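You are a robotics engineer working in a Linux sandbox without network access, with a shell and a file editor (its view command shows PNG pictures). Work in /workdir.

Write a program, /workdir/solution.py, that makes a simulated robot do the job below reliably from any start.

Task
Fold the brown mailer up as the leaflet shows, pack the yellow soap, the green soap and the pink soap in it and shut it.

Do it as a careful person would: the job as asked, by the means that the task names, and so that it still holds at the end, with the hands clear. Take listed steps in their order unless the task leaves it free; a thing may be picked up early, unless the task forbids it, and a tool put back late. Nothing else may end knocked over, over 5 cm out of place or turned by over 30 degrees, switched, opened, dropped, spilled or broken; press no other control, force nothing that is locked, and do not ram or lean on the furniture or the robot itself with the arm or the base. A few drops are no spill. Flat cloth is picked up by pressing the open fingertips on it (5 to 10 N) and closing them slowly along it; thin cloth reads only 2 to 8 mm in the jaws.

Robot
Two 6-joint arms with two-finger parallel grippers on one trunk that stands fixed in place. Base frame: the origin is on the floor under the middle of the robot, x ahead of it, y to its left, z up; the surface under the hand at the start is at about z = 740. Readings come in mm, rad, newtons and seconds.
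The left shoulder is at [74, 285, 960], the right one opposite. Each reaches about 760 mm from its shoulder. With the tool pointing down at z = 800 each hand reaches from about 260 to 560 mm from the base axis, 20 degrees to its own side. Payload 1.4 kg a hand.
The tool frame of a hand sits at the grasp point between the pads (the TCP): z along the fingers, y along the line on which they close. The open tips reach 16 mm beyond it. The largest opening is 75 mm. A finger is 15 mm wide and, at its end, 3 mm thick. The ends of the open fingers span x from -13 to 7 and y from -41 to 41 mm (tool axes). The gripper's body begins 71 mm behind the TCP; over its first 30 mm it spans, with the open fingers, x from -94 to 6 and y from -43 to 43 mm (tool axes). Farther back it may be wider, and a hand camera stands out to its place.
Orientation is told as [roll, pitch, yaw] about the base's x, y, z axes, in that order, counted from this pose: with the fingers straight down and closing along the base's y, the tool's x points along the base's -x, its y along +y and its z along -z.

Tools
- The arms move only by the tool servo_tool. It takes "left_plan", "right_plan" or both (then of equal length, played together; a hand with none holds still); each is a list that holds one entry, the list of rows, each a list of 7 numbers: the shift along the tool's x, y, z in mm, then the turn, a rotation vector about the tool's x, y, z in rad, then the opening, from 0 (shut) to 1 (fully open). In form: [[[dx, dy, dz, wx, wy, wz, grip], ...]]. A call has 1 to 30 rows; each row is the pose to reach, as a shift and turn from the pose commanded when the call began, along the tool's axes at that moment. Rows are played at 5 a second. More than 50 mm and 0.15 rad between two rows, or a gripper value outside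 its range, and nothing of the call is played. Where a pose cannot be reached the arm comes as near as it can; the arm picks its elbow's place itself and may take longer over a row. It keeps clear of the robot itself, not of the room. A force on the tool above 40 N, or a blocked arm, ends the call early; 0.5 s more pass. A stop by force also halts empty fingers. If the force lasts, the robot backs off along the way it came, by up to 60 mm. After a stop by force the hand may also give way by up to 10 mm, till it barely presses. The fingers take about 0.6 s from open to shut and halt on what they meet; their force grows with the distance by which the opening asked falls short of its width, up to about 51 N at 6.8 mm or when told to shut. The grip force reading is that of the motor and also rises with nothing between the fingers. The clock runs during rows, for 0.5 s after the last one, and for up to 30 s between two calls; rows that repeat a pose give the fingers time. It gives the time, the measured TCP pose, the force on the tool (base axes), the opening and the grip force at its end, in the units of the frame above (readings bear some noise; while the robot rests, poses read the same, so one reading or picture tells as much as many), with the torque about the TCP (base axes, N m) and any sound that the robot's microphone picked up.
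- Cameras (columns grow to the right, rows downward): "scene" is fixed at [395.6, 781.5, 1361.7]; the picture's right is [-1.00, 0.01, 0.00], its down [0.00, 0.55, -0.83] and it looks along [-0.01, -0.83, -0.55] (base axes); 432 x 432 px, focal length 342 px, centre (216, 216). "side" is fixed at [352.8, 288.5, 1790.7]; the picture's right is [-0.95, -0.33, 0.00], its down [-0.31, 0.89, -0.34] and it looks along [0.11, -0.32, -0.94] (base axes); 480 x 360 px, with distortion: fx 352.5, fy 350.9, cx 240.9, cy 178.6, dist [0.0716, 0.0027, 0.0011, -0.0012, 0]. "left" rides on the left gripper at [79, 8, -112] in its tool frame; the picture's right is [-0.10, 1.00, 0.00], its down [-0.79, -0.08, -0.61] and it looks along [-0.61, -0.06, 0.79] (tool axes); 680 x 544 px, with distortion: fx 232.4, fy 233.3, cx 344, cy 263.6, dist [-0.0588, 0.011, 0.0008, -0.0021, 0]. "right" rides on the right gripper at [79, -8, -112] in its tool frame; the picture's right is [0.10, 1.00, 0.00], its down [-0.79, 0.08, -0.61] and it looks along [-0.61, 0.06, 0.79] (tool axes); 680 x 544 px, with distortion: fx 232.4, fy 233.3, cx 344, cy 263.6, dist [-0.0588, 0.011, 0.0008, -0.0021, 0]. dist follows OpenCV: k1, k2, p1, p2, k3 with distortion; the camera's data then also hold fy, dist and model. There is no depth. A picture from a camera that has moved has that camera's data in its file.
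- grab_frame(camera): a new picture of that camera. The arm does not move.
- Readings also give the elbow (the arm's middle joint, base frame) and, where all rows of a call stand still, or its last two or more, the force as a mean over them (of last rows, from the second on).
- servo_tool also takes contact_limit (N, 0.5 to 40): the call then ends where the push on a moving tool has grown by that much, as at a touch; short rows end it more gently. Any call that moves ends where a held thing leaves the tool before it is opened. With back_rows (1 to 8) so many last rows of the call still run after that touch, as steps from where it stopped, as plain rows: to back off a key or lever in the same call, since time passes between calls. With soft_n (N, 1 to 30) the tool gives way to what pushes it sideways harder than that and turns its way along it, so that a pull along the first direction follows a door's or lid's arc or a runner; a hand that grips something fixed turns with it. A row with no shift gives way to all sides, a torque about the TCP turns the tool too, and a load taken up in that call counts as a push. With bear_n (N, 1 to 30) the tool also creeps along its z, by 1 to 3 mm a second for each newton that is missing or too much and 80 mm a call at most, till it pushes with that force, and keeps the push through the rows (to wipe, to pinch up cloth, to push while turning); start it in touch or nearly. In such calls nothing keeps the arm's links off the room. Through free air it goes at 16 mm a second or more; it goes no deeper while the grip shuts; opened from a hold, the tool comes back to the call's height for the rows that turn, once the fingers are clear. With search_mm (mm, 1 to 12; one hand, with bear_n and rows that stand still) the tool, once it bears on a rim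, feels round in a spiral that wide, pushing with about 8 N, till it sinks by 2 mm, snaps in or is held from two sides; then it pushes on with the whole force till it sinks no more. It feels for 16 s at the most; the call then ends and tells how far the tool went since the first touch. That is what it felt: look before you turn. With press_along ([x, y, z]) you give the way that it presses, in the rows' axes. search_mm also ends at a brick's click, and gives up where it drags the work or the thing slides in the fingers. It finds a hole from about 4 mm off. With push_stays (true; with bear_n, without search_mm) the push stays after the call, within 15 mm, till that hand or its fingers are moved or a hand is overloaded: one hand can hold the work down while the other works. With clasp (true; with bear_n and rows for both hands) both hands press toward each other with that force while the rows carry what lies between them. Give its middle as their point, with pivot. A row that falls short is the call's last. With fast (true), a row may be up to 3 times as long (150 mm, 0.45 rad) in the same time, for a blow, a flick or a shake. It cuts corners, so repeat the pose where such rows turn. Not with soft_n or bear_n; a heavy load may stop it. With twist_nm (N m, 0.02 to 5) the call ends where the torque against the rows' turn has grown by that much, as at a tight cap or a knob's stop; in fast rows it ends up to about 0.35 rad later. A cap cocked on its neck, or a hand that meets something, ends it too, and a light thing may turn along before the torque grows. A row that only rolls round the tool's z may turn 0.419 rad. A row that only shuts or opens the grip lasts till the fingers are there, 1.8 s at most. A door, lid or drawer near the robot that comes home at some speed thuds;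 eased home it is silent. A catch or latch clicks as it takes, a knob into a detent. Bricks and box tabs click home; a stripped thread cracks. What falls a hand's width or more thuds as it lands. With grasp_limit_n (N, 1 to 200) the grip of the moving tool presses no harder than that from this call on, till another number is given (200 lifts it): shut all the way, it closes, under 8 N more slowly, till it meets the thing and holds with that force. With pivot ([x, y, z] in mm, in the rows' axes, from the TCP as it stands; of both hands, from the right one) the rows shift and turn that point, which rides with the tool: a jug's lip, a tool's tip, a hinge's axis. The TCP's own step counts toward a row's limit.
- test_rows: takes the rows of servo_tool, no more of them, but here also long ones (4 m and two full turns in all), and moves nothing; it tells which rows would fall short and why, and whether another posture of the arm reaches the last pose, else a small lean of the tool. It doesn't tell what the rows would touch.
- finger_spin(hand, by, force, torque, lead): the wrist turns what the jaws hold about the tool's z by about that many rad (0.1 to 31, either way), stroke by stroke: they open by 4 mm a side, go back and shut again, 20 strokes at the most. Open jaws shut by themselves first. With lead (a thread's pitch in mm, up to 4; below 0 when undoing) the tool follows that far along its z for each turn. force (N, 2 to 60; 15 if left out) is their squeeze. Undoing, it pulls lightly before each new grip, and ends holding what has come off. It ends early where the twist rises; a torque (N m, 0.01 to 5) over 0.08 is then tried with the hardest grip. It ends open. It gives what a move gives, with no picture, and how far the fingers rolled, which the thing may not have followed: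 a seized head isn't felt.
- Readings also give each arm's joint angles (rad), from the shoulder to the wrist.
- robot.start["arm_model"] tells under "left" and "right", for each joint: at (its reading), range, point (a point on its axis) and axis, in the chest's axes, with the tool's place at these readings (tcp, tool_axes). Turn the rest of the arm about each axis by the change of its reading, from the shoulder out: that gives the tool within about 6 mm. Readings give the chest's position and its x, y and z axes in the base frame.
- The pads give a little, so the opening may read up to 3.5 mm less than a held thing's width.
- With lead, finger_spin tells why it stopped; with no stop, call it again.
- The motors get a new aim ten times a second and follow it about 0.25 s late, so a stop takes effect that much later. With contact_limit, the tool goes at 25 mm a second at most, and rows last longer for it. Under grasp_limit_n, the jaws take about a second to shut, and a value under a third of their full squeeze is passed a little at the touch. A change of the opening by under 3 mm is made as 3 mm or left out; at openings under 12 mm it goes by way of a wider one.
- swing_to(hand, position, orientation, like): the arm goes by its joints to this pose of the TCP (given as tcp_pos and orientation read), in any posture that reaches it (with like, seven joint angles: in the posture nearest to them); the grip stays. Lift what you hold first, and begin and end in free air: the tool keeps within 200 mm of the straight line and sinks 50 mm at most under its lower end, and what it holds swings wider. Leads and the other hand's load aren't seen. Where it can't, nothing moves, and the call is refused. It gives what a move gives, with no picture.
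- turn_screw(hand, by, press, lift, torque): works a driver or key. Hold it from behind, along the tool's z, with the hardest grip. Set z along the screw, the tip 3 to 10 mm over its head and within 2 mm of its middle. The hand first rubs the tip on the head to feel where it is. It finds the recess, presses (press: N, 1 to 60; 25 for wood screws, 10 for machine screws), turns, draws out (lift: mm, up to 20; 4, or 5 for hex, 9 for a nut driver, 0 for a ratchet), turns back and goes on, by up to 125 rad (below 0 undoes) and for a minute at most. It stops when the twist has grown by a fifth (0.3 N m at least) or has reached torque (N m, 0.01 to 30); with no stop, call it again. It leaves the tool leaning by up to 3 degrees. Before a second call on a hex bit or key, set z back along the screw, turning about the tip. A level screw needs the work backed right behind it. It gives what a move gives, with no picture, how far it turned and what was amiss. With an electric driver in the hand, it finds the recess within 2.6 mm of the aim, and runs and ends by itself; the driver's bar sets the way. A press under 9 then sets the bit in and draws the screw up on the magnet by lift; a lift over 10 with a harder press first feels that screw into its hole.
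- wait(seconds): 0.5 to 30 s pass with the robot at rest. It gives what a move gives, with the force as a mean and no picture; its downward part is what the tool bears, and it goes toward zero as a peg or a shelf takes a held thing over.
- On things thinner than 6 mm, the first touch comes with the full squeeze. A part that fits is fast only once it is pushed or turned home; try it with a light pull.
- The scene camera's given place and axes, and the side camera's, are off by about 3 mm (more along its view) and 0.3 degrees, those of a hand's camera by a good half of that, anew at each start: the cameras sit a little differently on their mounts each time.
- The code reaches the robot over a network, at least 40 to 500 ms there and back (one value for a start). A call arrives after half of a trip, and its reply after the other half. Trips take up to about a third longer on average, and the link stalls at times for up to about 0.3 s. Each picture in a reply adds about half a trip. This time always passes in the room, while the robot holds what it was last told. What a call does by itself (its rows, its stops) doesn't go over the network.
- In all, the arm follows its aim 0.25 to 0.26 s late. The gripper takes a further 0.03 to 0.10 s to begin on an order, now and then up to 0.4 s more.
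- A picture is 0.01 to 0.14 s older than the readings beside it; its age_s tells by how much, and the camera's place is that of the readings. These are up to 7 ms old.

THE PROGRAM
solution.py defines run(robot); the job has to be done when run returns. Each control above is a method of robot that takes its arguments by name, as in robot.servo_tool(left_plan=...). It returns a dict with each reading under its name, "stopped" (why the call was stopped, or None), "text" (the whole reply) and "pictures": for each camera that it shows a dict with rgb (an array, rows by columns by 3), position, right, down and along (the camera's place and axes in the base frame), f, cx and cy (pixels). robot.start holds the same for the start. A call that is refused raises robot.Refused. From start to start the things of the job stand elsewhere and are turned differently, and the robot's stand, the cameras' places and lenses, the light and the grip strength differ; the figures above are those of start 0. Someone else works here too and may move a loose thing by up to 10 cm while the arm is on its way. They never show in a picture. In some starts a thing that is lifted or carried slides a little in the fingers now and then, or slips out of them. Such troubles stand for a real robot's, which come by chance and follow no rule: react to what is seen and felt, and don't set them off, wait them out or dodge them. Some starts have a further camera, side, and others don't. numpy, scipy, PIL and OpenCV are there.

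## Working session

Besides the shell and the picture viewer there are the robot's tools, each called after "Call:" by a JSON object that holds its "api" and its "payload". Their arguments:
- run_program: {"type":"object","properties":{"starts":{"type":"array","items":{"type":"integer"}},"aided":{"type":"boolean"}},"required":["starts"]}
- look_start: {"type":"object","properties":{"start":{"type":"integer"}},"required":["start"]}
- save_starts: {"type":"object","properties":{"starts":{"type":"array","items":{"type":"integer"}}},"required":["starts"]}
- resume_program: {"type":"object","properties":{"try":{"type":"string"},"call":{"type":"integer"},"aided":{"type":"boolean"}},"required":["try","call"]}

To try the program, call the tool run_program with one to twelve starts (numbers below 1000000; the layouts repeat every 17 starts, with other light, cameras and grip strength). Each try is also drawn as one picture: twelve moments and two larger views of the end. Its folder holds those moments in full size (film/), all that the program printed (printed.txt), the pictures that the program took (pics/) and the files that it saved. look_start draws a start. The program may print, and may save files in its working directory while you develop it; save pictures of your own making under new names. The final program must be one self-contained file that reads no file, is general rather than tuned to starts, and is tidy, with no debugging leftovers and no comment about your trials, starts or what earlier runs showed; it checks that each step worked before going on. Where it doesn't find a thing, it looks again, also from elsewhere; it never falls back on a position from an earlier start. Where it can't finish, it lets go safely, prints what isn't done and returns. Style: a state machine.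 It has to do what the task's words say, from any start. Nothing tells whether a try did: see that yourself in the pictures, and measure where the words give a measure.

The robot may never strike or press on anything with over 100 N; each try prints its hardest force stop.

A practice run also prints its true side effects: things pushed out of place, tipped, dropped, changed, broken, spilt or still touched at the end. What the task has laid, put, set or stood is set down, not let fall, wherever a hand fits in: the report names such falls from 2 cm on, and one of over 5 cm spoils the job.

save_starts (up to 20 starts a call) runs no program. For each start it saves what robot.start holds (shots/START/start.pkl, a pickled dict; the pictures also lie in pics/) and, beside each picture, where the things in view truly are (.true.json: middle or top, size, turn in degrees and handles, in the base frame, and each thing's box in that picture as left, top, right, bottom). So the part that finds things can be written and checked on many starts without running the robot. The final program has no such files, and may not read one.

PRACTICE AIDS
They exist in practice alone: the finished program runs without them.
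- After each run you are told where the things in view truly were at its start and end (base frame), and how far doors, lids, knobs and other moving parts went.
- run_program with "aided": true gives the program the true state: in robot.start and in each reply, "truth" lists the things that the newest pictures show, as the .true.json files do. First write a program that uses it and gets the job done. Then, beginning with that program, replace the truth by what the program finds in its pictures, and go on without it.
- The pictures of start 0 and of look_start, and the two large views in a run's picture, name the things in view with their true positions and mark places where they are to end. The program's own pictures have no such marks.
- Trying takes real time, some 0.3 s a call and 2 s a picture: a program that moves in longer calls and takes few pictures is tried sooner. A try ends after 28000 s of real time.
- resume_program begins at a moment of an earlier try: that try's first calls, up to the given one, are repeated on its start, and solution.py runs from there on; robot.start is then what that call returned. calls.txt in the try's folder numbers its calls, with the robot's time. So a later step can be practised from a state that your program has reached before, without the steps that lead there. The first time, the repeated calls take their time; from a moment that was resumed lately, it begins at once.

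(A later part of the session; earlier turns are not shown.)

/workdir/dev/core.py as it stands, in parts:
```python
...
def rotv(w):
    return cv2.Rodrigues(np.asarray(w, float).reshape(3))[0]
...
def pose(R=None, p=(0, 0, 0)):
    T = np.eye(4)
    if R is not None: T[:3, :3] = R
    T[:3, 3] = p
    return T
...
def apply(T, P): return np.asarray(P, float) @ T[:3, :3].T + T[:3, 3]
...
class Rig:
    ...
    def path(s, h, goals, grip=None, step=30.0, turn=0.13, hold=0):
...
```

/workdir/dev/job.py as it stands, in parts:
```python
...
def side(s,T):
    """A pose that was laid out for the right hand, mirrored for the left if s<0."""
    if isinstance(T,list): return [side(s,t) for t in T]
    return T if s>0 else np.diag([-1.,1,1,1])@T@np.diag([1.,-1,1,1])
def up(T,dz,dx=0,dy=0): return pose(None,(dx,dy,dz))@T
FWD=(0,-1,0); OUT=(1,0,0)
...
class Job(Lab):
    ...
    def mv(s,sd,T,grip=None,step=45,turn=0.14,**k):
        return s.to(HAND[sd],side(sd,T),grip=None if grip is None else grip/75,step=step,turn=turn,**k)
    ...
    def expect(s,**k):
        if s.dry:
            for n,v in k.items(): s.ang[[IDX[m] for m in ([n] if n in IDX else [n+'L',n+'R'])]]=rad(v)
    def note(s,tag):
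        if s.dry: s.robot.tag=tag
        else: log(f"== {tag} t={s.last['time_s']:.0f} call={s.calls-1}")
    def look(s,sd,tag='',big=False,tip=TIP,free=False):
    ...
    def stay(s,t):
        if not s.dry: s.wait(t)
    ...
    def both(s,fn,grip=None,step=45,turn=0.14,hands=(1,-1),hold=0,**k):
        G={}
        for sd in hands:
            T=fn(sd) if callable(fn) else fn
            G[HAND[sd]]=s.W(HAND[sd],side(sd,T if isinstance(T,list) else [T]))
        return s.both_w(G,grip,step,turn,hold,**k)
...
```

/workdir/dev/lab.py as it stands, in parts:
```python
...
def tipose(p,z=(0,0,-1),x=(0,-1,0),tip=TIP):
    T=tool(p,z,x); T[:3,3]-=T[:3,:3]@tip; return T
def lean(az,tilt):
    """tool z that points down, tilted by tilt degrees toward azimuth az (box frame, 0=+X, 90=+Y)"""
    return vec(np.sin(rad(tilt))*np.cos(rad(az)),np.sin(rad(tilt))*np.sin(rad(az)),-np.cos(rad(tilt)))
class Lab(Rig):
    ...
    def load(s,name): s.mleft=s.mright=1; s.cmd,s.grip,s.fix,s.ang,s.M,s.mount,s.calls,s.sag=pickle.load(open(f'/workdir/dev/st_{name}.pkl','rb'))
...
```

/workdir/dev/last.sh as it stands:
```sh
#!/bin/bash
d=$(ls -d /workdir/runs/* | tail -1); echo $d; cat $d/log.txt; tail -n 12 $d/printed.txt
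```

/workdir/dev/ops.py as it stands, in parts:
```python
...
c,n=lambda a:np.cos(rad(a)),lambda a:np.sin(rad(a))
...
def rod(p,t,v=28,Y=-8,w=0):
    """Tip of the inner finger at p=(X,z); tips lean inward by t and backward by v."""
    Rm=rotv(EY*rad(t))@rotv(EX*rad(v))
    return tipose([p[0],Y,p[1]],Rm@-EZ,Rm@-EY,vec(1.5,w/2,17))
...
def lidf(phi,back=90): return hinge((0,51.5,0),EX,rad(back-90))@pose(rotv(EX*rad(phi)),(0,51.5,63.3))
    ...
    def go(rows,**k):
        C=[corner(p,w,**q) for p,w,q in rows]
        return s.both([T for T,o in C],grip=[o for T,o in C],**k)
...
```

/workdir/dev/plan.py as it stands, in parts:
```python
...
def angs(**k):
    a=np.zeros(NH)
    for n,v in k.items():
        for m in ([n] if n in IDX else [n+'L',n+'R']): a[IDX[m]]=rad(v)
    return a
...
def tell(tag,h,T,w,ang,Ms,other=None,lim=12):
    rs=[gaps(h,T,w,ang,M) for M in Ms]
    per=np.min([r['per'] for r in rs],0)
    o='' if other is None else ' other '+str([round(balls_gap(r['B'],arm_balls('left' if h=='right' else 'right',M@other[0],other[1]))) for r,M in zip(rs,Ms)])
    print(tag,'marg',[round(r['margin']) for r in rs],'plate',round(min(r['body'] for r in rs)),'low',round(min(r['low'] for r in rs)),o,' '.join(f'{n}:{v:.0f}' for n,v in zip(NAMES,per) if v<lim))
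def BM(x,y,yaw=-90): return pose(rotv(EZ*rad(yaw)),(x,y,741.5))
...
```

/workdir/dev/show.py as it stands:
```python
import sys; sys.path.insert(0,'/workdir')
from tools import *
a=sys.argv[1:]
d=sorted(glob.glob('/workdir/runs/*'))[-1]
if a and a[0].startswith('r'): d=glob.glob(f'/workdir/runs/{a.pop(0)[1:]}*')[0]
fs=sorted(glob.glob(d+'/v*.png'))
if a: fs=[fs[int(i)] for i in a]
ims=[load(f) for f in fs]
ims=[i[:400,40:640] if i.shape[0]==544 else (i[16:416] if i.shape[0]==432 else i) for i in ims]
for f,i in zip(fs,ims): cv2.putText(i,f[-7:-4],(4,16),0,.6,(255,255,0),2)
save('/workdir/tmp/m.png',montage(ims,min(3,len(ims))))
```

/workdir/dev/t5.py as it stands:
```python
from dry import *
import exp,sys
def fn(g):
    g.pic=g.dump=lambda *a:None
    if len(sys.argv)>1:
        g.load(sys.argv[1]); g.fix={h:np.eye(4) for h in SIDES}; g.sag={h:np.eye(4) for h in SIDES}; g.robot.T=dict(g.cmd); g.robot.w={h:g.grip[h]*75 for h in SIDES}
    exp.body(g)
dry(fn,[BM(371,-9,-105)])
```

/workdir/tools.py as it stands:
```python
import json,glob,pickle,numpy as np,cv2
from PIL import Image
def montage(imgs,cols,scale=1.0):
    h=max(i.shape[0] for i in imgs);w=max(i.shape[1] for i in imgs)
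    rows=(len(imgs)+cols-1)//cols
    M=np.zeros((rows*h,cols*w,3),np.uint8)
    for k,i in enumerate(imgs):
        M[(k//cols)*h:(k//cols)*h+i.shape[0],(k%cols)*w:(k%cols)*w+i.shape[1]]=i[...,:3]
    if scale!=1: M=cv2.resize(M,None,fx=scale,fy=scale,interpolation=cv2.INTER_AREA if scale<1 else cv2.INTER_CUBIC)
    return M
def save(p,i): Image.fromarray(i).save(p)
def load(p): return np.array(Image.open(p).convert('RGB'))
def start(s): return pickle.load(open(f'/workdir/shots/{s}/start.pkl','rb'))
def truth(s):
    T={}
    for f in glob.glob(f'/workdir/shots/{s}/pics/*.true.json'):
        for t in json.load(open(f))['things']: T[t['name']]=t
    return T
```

View /workdir/tmp/m.png

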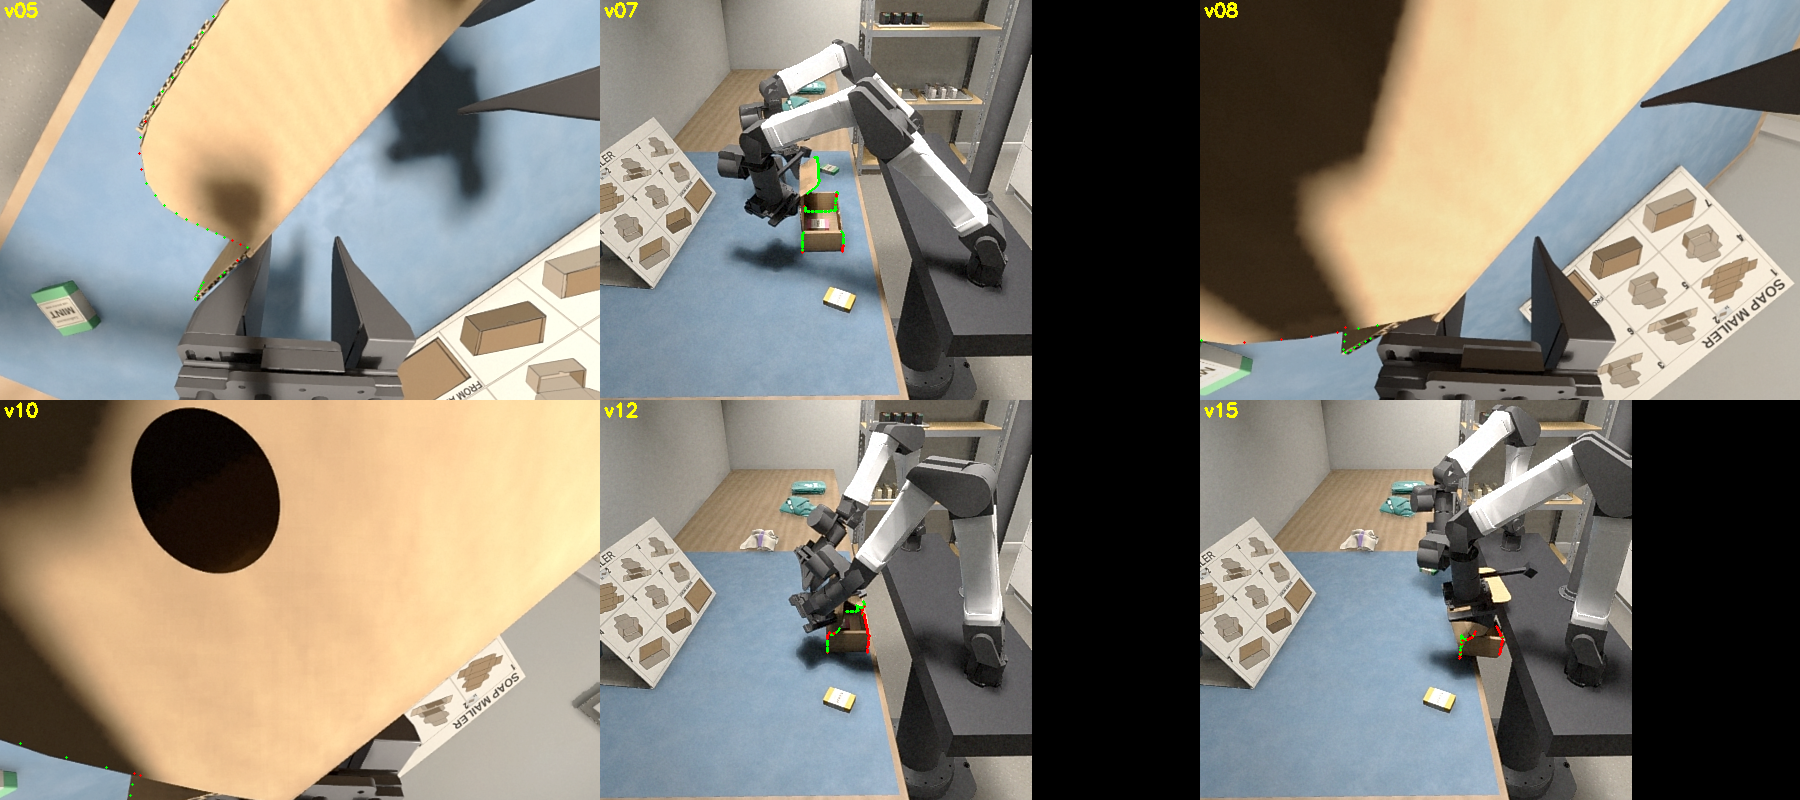

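```bash
cd /workdir/dev; python3 - <<'E'
p='ops.py'; t=open(p).read()
t+='''def roof(phi,tau,t,l=33,k=15,x=0,wmax=72):
    """Front fingertip on the tuck, the other one on the lid: pose and opening."""
    A=apply(lidf(phi)@pose(rotv(EX*rad(tau)),(0,0,99.3)),(x,1.5,l)); u=vec(0,c(t),n(t)); N=vec(0,c(phi),n(phi))
    w=(1.5-(A-vec(0,51.5,63.3))@N)/(u@N)
    w=wmax if (A+w*u-vec(0,51.5,63.3))@vec(0,-n(phi),c(phi))>99.3 else min(w,wmax)
    Rm=rotv(EX*rad(t))@rotv(EY*rad(k))
    return tipose(A,Rm@-EZ,Rm@EX,vec(5,w/2,17)),w
def lidpress(phi,r,t,w,k=15,x=0,dz=0):
    Rm=rotv(EX*rad(t))@rotv(EY*rad(k))
    return up(tipose(apply(lidf(phi),(x,1.5,r)),Rm@-EZ,Rm@EX,vec(5,-w/2,17)),dz),w
def shut(s,sd,phi,tau):
    s.note('shut'); go=lambda C,**k: s.both([T for T,o in C],grip=[o for T,o in C],hands=(sd,),**k)
    T,o=roof(phi,tau,15,l=42,wmax=50); go([(up(T,40,60,-20),50),(up(T,22),50)]); s.look(sd,'above',True,free=True); M=s.M
    go([roof(phi,tau,15,l=42,wmax=50),roof(5,78,15,l=40,wmax=60),roof(15,95,15,l=38)],step=12); s.expect(lid=15,tuck=95); s.look(sd,'15'); s.M=M
    go([roof(25,110,18,l=36),roof(35,120,20,l=34),roof(45,122,20)],step=12); s.expect(lid=45,tuck=122); s.look(sd,'45'); s.pic('scene'); s.M=M
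    go([roof(55,120,20),roof(65,114,20,l=30)],step=10,contact_limit=14); s.expect(lid=65,tuck=114); s.look(sd,'65'); s.pic('scene')
    go([lidpress(68,50,18,70),lidpress(75,60,15,65),lidpress(85,70,12,60),lidpress(90,75,10,60,dz=-8)],step=10,contact_limit=20,hold=2); s.expect(lid=90,tuck=90); s.look(sd,'90')
    go([lidpress(90,75,10,60,dz=40),lidpress(90,75,10,60,dz=90)]); s.look(sd,'off',free=True); s.stay(10); s.look(sd,'later'); s.pic('scene')
'''
open(p,'w').write(t)
E
cat > exp.py <<'E'
from ops import *
def body(s):
    s.mv(-1,tipose([230,-20,170],lean(180,15),FWD)); shut(s,1,-7,58)
def run(robot):
    s=Job(robot); s.load('o'); body(s)
E
python3 t5.py o
```

```text
3 shut r tuck:-7
4 shut r tuck:-6
5 shut r lid:-6 tuck:1
6 shut r lid:-6
time 14.5 calls 7
```

Call:
{"api": "resume_program", "payload": {"try": "067_start0", "call": 316, "aided": true}}

```text
start 0: the program ran to its end; ended at 434 s after 18 calls; force stops 0; side effects: none; picture: runs/068_start0/film.png
truly, at the start (base frame, mm): brown mailer middle [371.0, -9.0, 741.0], turned -105.0 degrees; yellow soap middle [337.0, 270.0, 748.0], turned -115.0 degrees; brown mailer inside top [375.0, -10.0, 743.0], turned -105.0 degrees; green soap middle [333.0, -352.0, 748.0], turned -125.0 degrees; pink soap middle [510.0, -338.0, 748.0], turned -106.0 degrees; brown mailer right inner wall middle [320.0, -201.0, 741.0], turned to -0.0 degrees (shut 90.0, open 0.0); brown mailer right wall top middle [329.0, -168.0, 741.0], turned to -0.0 degrees (shut 90.0, open 0.0); brown mailer right outer wall middle [338.0, -134.0, 741.0], turned to -0.0 degrees (shut 90.0, open 0.0); brown mailer right back ear middle [420.0, -143.0, 741.0], turned to 0.0 degrees (shut 90.0, open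 0.0); brown mailer front wall middle [291.0, 12.0, 741.0], turned to 0.0 degrees (shut 90.0, open 0.0); brown mailer right front ear middle [262.0, -102.0, 741.0], turned to -0.0 degrees (shut 90.0, open 0.0); brown mailer left front ear middle [322.0, 126.0, 741.0], turned to -0.0 degrees (shut 90.0, open 0.0); brown mailer right lid wing middle [502.0, -157.0, 741.0], turned to 0.0 degrees (shut 90.0, open 0.0); brown mailer left outer wall middle [404.0, 117.0, 741.0], turned to -0.0 degrees (shut 90.0, open 0.0); brown mailer back wall middle [452.0, -30.0, 741.0], turned to -0.0 degrees (shut 90.0, open 0.0); brown mailer left wall top middle [413.0, 151.0, 741.0], turned to -0.0 degrees (shut 90.0, open 0.0)
truly, at the end (base frame, mm): brown mailer middle [466.0, -2.0, 742.0], turned -105.0 degrees; yellow soap middle [339.0, 265.0, 748.0], turned -115.0 degrees; green soap middle [336.0, -349.0, 748.0], turned -123.0 degrees; pink soap middle [484.0, -5.0, 752.0], turned -105.0 degrees; brown mailer tuck flap middle [419.0, 11.0, 865.0], turned to 57.8 degrees (shut 90.0, open 0.0); brown mailer lid middle [480.0, -5.0, 839.0], turned to 46.2 degrees (shut 90.0, open 0.0); brown mailer front wall middle [416.0, 12.0, 773.0], turned to 89.6 degrees (shut 90.0, open 0.0); brown mailer right lid wing middle [453.0, -112.0, 841.0], turned to -7.6 degrees (shut 90.0, open 0.0); brown mailer right wall top middle [441.0, -93.0, 804.0], turned to 94.9 degrees (shut 90.0, open 0.0); brown mailer left lid wing middle [511.0, 100.0, 841.0], turned to -7.9 degrees (shut 90.0, open 0.0); brown mailer left wall top middle [491.0, 90.0, 804.0], turned to 94.9 degrees (shut 90.0, open 0.0); brown mailer right front ear middle [413.0, -86.0, 772.0], turned to 89.4 degrees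 (shut 90.0, open 0.0); brown mailer right inner wall middle [442.0, -90.0, 773.0], turned to 84.4 degrees (shut 90.0, open 0.0); brown mailer left front ear middle [463.0, 98.0, 772.0], turned to 89.4 degrees (shut 90.0, open 0.0); brown mailer back wall middle [516.0, -15.0, 773.0], turned to 90.7 degrees (shut 90.0, open 0.0); brown mailer right outer wall middle [440.0, -97.0, 773.0], turned to 89.6 degrees (shut 90.0, open 0.0)
truly, parts that move: brown mailer right inner wall turns from 90 (shut) to 0 (open) degrees: -0 at the start, -0 to 98.2 on the way, 84.4 at the end; brown mailer right wall top turns from 90 (shut) to 0 (open) degrees: -0 at the start, -0 to 95 on the way, 94.9 at the end; brown mailer right outer wall turns from 90 (shut) to 0 (open) degrees: -0 at the start, -0 to 89.6 on the way, 89.6 at the end; brown mailer right back ear turns from 90 (shut) to 0 (open) degrees: 0 at the start, 0 to 0 on the way, 0 at the end; brown mailer front wall turns from 90 (shut) to 0 (open) degrees: 0 at the start, 0 to 89.6 on the way, 89.6 at the end; brown mailer right front ear turns from 90 (shut) to 0 (open) degrees: -0 at the start, -0 to 89.5 on the way, 89.4 at the end; brown mailer left front ear turns from 90 (shut) to 0 (open) degrees: -0 at the start, -0 to 89.5 on the way, 89.4 at the end; brown mailer right lid wing turns from 90 (shut) to 0 (open) degrees: 0 at the start, -19.2 to 0 on the way, -7.6 at the end
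```

```bash
cd /workdir; dev/last.sh; python3 dev/show.py 1 2 4 6 7 9
```

```text
/workdir/runs/068_start0
== shut t=405 call=317
v00 above r [ -7.   47.2 220.8] F [ 4.4 -5.5 -4.3] w51 hit0.74 d 7.5 sag [-0.6 -1.4 -0.6] box(415,-1,741,-89) front=89 back=90 lid=-7 tuck=58 fearL=90 wingL=-1 outerL=90 topL=80 innerL=99 topR=81 innerR=98
v01 15 r [  0.5   9.1 154.1] F [-2.5  2.5  6.2] w40 hit0.70 d 1.4 box(415,-1,741,-89) front=89 back=91 lid=10 tuck=95 wingL=-1 topL=80 innerL=99 fearR=90 outerR=90 topR=81 innerR=98
v02 45 r [  3.3 -23.6  92.4] F [ 1.1 -2.5  7. ] w34 hit0.13 d 6.3 box(422,-1,765,-89) tilt=27 front=90 back=90 lid=76 tuck=62 fearL=89 wingL=-18 topL=94 innerL=86 fearR=89 wingR=-19 outerR=90 topR=91 innerR=88
v04 65 r [  5.2 -58.3  86.2] F [ 0.  -0.1  4.4] w42 hit0.83 d 7.0 box(459,-4,742,-101) front=90 back=90 lid=72 tuck=57 fearL=89 wingL=-14 topL=95 innerL=84 fearR=89 wingR=-12 outerR=90 topR=95 innerR=84
v06 90 r [ -3.9 -45.6  61.5] F [-0.6  0.8  7.6] w60 hit0.87 d 1.3 box(469,-4,742,-105) front=90 back=91 lid=85 tuck=54 fearL=89 wingL=-22 outerL=90 topL=95 innerL=84 fearR=89 outerR=90 topR=95 innerR=84
v07 off r [ -2.3 -50.4 147. ] F [-0.5 -1.2 -1.5] w60 hit0.71 d 4.8 sag [-4.6 -2.7  2.5] box(466,-2,742,-105) front=90 back=91 lid=46 tuck=58 fearL=89 wingL=-8 topL=95 innerL=84 fearR=89 wingR=-8 outerR=90 topR=95 innerR=84
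v08 later r [  2.2 -52.9 149. ] F [-4.2  2.4  0.2] w60 hit0.74 d 2.2 box(466,-2,742,-105) front=90 back=91 lid=46 tuck=58 fearL=89 wingL=-8 topL=95 innerL=84 fearR=89 wingR=-8 outerR=90 topR=95 innerR=84
```

View /workdir/tmp/m.png

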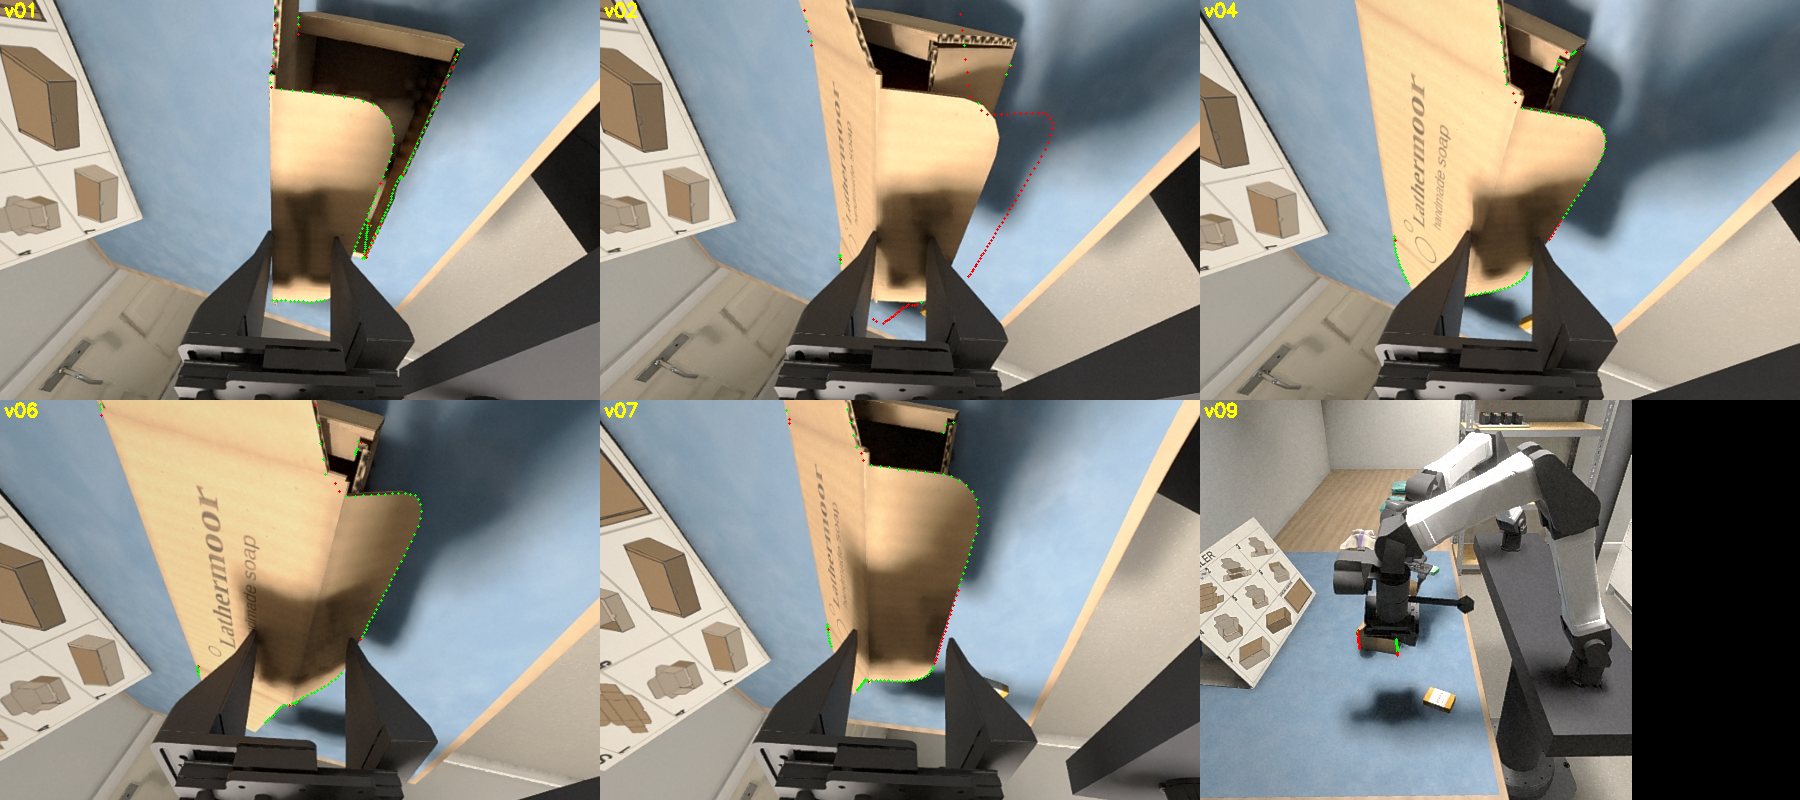

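```bash
cd /workdir/dev; cat >> ops.py <<'E'
def winggrip(w,k=55,d=24,r=56,back=0,phi=0):
    z=-vec(n(k),0,c(k))
    return lidf(phi)@pose(rotv(EZ*rad(-w)),(86.5,0,0))@tipose(vec(d,0,r)-back*z,z,(c(k),0,-n(k)))
E
cat > t11.py <<'E'
from plan import *
from ops import *
Ms=[BM(411,0),BM(390,0),BM(411,40),BM(411,-40)]
box=dict(front=90,back=90,fear=90,bear=90,outer=90,top=90,inner=90)
for v,Y in ((28,-8),(45,-8),(55,-2)):
    H=rod((90,36),0,v,Y=Y,w=9)
    tell(f'HOLD {v}','right',H,9,angs(wingR=87,tuck=100,**box),Ms,lim=10)
    for k in (35,45,55):
        for w in (0,100,125,150):
            tell(f' k{k} {w}','right',winggrip(w,k),3,angs(wingR=w,**box),Ms,(side(-1,H),9),lim=8)
E
python3 t11.py
```

```text
HOLD 28 marg [57, 53, 65, 51] plate 75 low 61  lid:7 tuck:-11 fearR:2 bearR:4 wingR:-8 outerR:-1 topR:-0 innerR:0
 k35 0 marg [39, 43, 42, 36] plate 251 low 142  other [104, 102, 109, 100] wingR:-0
 k35 100 marg [61, 61, 56, 64] plate 107 low 142  other [51, 48, 49, 50] tuck:-3 wingR:-0
 k35 125 marg [39, 39, 31, 45] plate 131 low 142  other [13, 11, 10, 19] lid:7 tuck:-9 wingR:-0
 k35 150 marg [10, 12, -1, 19] plate 183 low 142  other [-18, -18, -18, -18] lid:-0 tuck:-11 wingR:-0
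 k45 0 marg [44, 45, 46, 38] plate 250 low 135  other [125, 123, 129, 121] wingR:-0
 k45 100 marg [55, 54, 53, 54] plate 95 low 135  other [43, 40, 43, 45] wingR:-0
 k45 125 marg [43, 42, 35, 45] plate 121 low 135  other [-15, -18, -18, -10] tuck:1 wingR:-0
 k45 150 marg [4, 6, -13, 14] plate 177 low 135  other [-35, -36, -37, -32] lid:3 tuck:-10 wingR:-0
 k55 0 marg [34, 34, 36, 33] plate 248 low 107  other [143, 142, 148, 140] wingR:-0
 k55 100 marg [47, 45, 44, 44] plate 91 low 107  other [44, 41, 44, 45] wingR:-0
 k55 125 marg [34, 33, 33, 35] plate 118 low 107  other [-34, -38, -35, -31] wingR:-0
 k55 150 marg [-6, -4, -57, 7] plate -999 low 107  other [-67, -66, -999, -60] lid:5 tuck:-5 wingR:-0
HOLD 45 marg [41, 37, 49, 34] plate 63 low 51  front:4 tuck:-7 fearR:2 bearR:7 wingR:-1 outerR:-1 topR:-0 innerR:0
 k35 0 marg [39, 43, 42, 36] plate 251 low 142  other [126, 125, 130, 124] wingR:-0
 k35 100 marg [61, 61, 56, 64] plate 107 low 142  other [66, 64, 70, 62] tuck:-3 wingR:-0
 k35 125 marg [39, 39, 31, 45] plate 131 low 142  other [23, 22, 26, 20] lid:7 tuck:-9 wingR:-0
 k35 150 marg [10, 12, -1, 19] plate 183 low 142  other [-14, -14, -14, -14] lid:-0 tuck:-11 wingR:-0
 k45 0 marg [44, 45, 46, 38] plate 250 low 135  other [145, 143, 149, 142] wingR:-0
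 k45 100 marg [55, 54, 53, 54] plate 95 low 135  other [52, 50, 50, 52] wingR:-0
 k45 125 marg [43, 42, 35, 45] plate 121 low 135  other [11, 9, 10, 14] tuck:1 wingR:-0
 k45 150 marg [4, 6, -13, 14] plate 177 low 135  other [-25, -25, -25, -25] lid:3 tuck:-10 wingR:-0
 k55 0 marg [34, 34, 36, 33] plate 248 low 107  other [163, 162, 167, 160] wingR:-0
 k55 100 marg [47, 45, 44, 44] plate 91 low 107  other [36, 33, 34, 40] wingR:-0
 k55 125 marg [34, 33, 33, 35] plate 118 low 107  other [-22, -25, -25, -19] wingR:-0
 k55 150 marg [-6, -4, -57, 7] plate -999 low 107  other [-28, -28, -999, -28] lid:5 tuck:-5 wingR:-0
HOLD 55 marg [34, 31, 42, 27] plate 61 low 23  front:-2 tuck:3 fearR:2 bearR:2 outerR:-1 topR:-0 innerR:0
 k35 0 marg [39, 43, 42, 36] plate 251 low 142  other [144, 143, 147, 142] wingR:-0
 k35 100 marg [61, 61, 56, 64] plate 107 low 142  other [80, 78, 83, 76] tuck:-3 wingR:-0
 k35 125 marg [39, 39, 31, 45] plate 131 low 142  other [15, 13, 21, 11] lid:7 tuck:-9 wingR:-0
 k35 150 marg [10, 12, -1, 19] plate 183 low 142  other [-16, -16, -16, -16] lid:-0 tuck:-11 wingR:-0
 k45 0 marg [44, 45, 46, 38] plate 250 low 135  other [161, 160, 165, 159] wingR:-0
 k45 100 marg [55, 54, 53, 54] plate 95 low 135  other [67, 64, 67, 66] wingR:-0
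 k45 125 marg [43, 42, 35, 45] plate 121 low 135  other [26, 25, 28, 23] tuck:1 wingR:-0
 k45 150 marg [4, 6, -13, 14] plate 177 low 135  other [-38, -38, -38, -38] lid:3 tuck:-10 wingR:-0
 k55 0 marg [34, 34, 36, 33] plate 248 low 107  other [172, 172, 172, 172] wingR:-0
 k55 100 marg [47, 45, 44, 44] plate 91 low 107  other [49, 46, 47, 49] wingR:-0
 k55 125 marg [34, 33, 33, 35] plate 118 low 107  other [0, -2, -2, 1] wingR:-0
 k55 150 marg [-6, -4, -57, 7] plate -999 low 107  other [-23, -23, -999, -23] lid:5 tuck:-5 wingR:-0
```

```bash
cd /workdir; ls runs/066_start0/pics | head -30; python3 - <<'E'
import sys; sys.path.insert(0,'/workdir')
from tools import *
fs=sorted(glob.glob('runs/066_start0/v*.png'))
ims=[load(fs[i]) for i in (0,4,8,11)]
save('tmp/m.png',montage(ims,2))
E
cat tools.py
```

```text
305_scene.json
305_scene.png
307_left.json
307_left.png
312_left.json
312_left.png
314_left.json
314_left.png
317_left.json
317_left.png
321_right.json
321_right.png
326_right.json
326_right.png
328_right.json
328_right.png
332_right.json
332_right.png
335_right.json
335_right.png
340_right.json
340_right.png
342_right.json
342_right.png
346_right.json
346_right.png
348_scene.json
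348_scene.png
350_left.json
350_left.png
import json,glob,pickle,numpy as np,cv2
from PIL import Image
def montage(imgs,cols,scale=1.0):
    h=max(i.shape[0] for i in imgs);w=max(i.shape[1] for i in imgs)
    rows=(len(imgs)+cols-1)//cols
    M=np.zeros((rows*h,cols*w,3),np.uint8)
    for k,i in enumerate(imgs):
        M[(k//cols)*h:(k//cols)*h+i.shape[0],(k%cols)*w:(k%cols)*w+i.shape[1]]=i[...,:3]
    if scale!=1: M=cv2.resize(M,None,fx=scale,fy=scale,interpolation=cv2.INTER_AREA if scale<1 else cv2.INTER_CUBIC)
    return M
def save(p,i): Image.fromarray(i).save(p)
def load(p): return np.array(Image.open(p).convert('RGB'))
def start(s): return pickle.load(open(f'/workdir/shots/{s}/start.pkl','rb'))
def truth(s):
    T={}
    for f in glob.glob(f'/workdir/shots/{s}/pics/*.true.json'):
        for t in json.load(open(f))['things']: T[t['name']]=t
    return T
```

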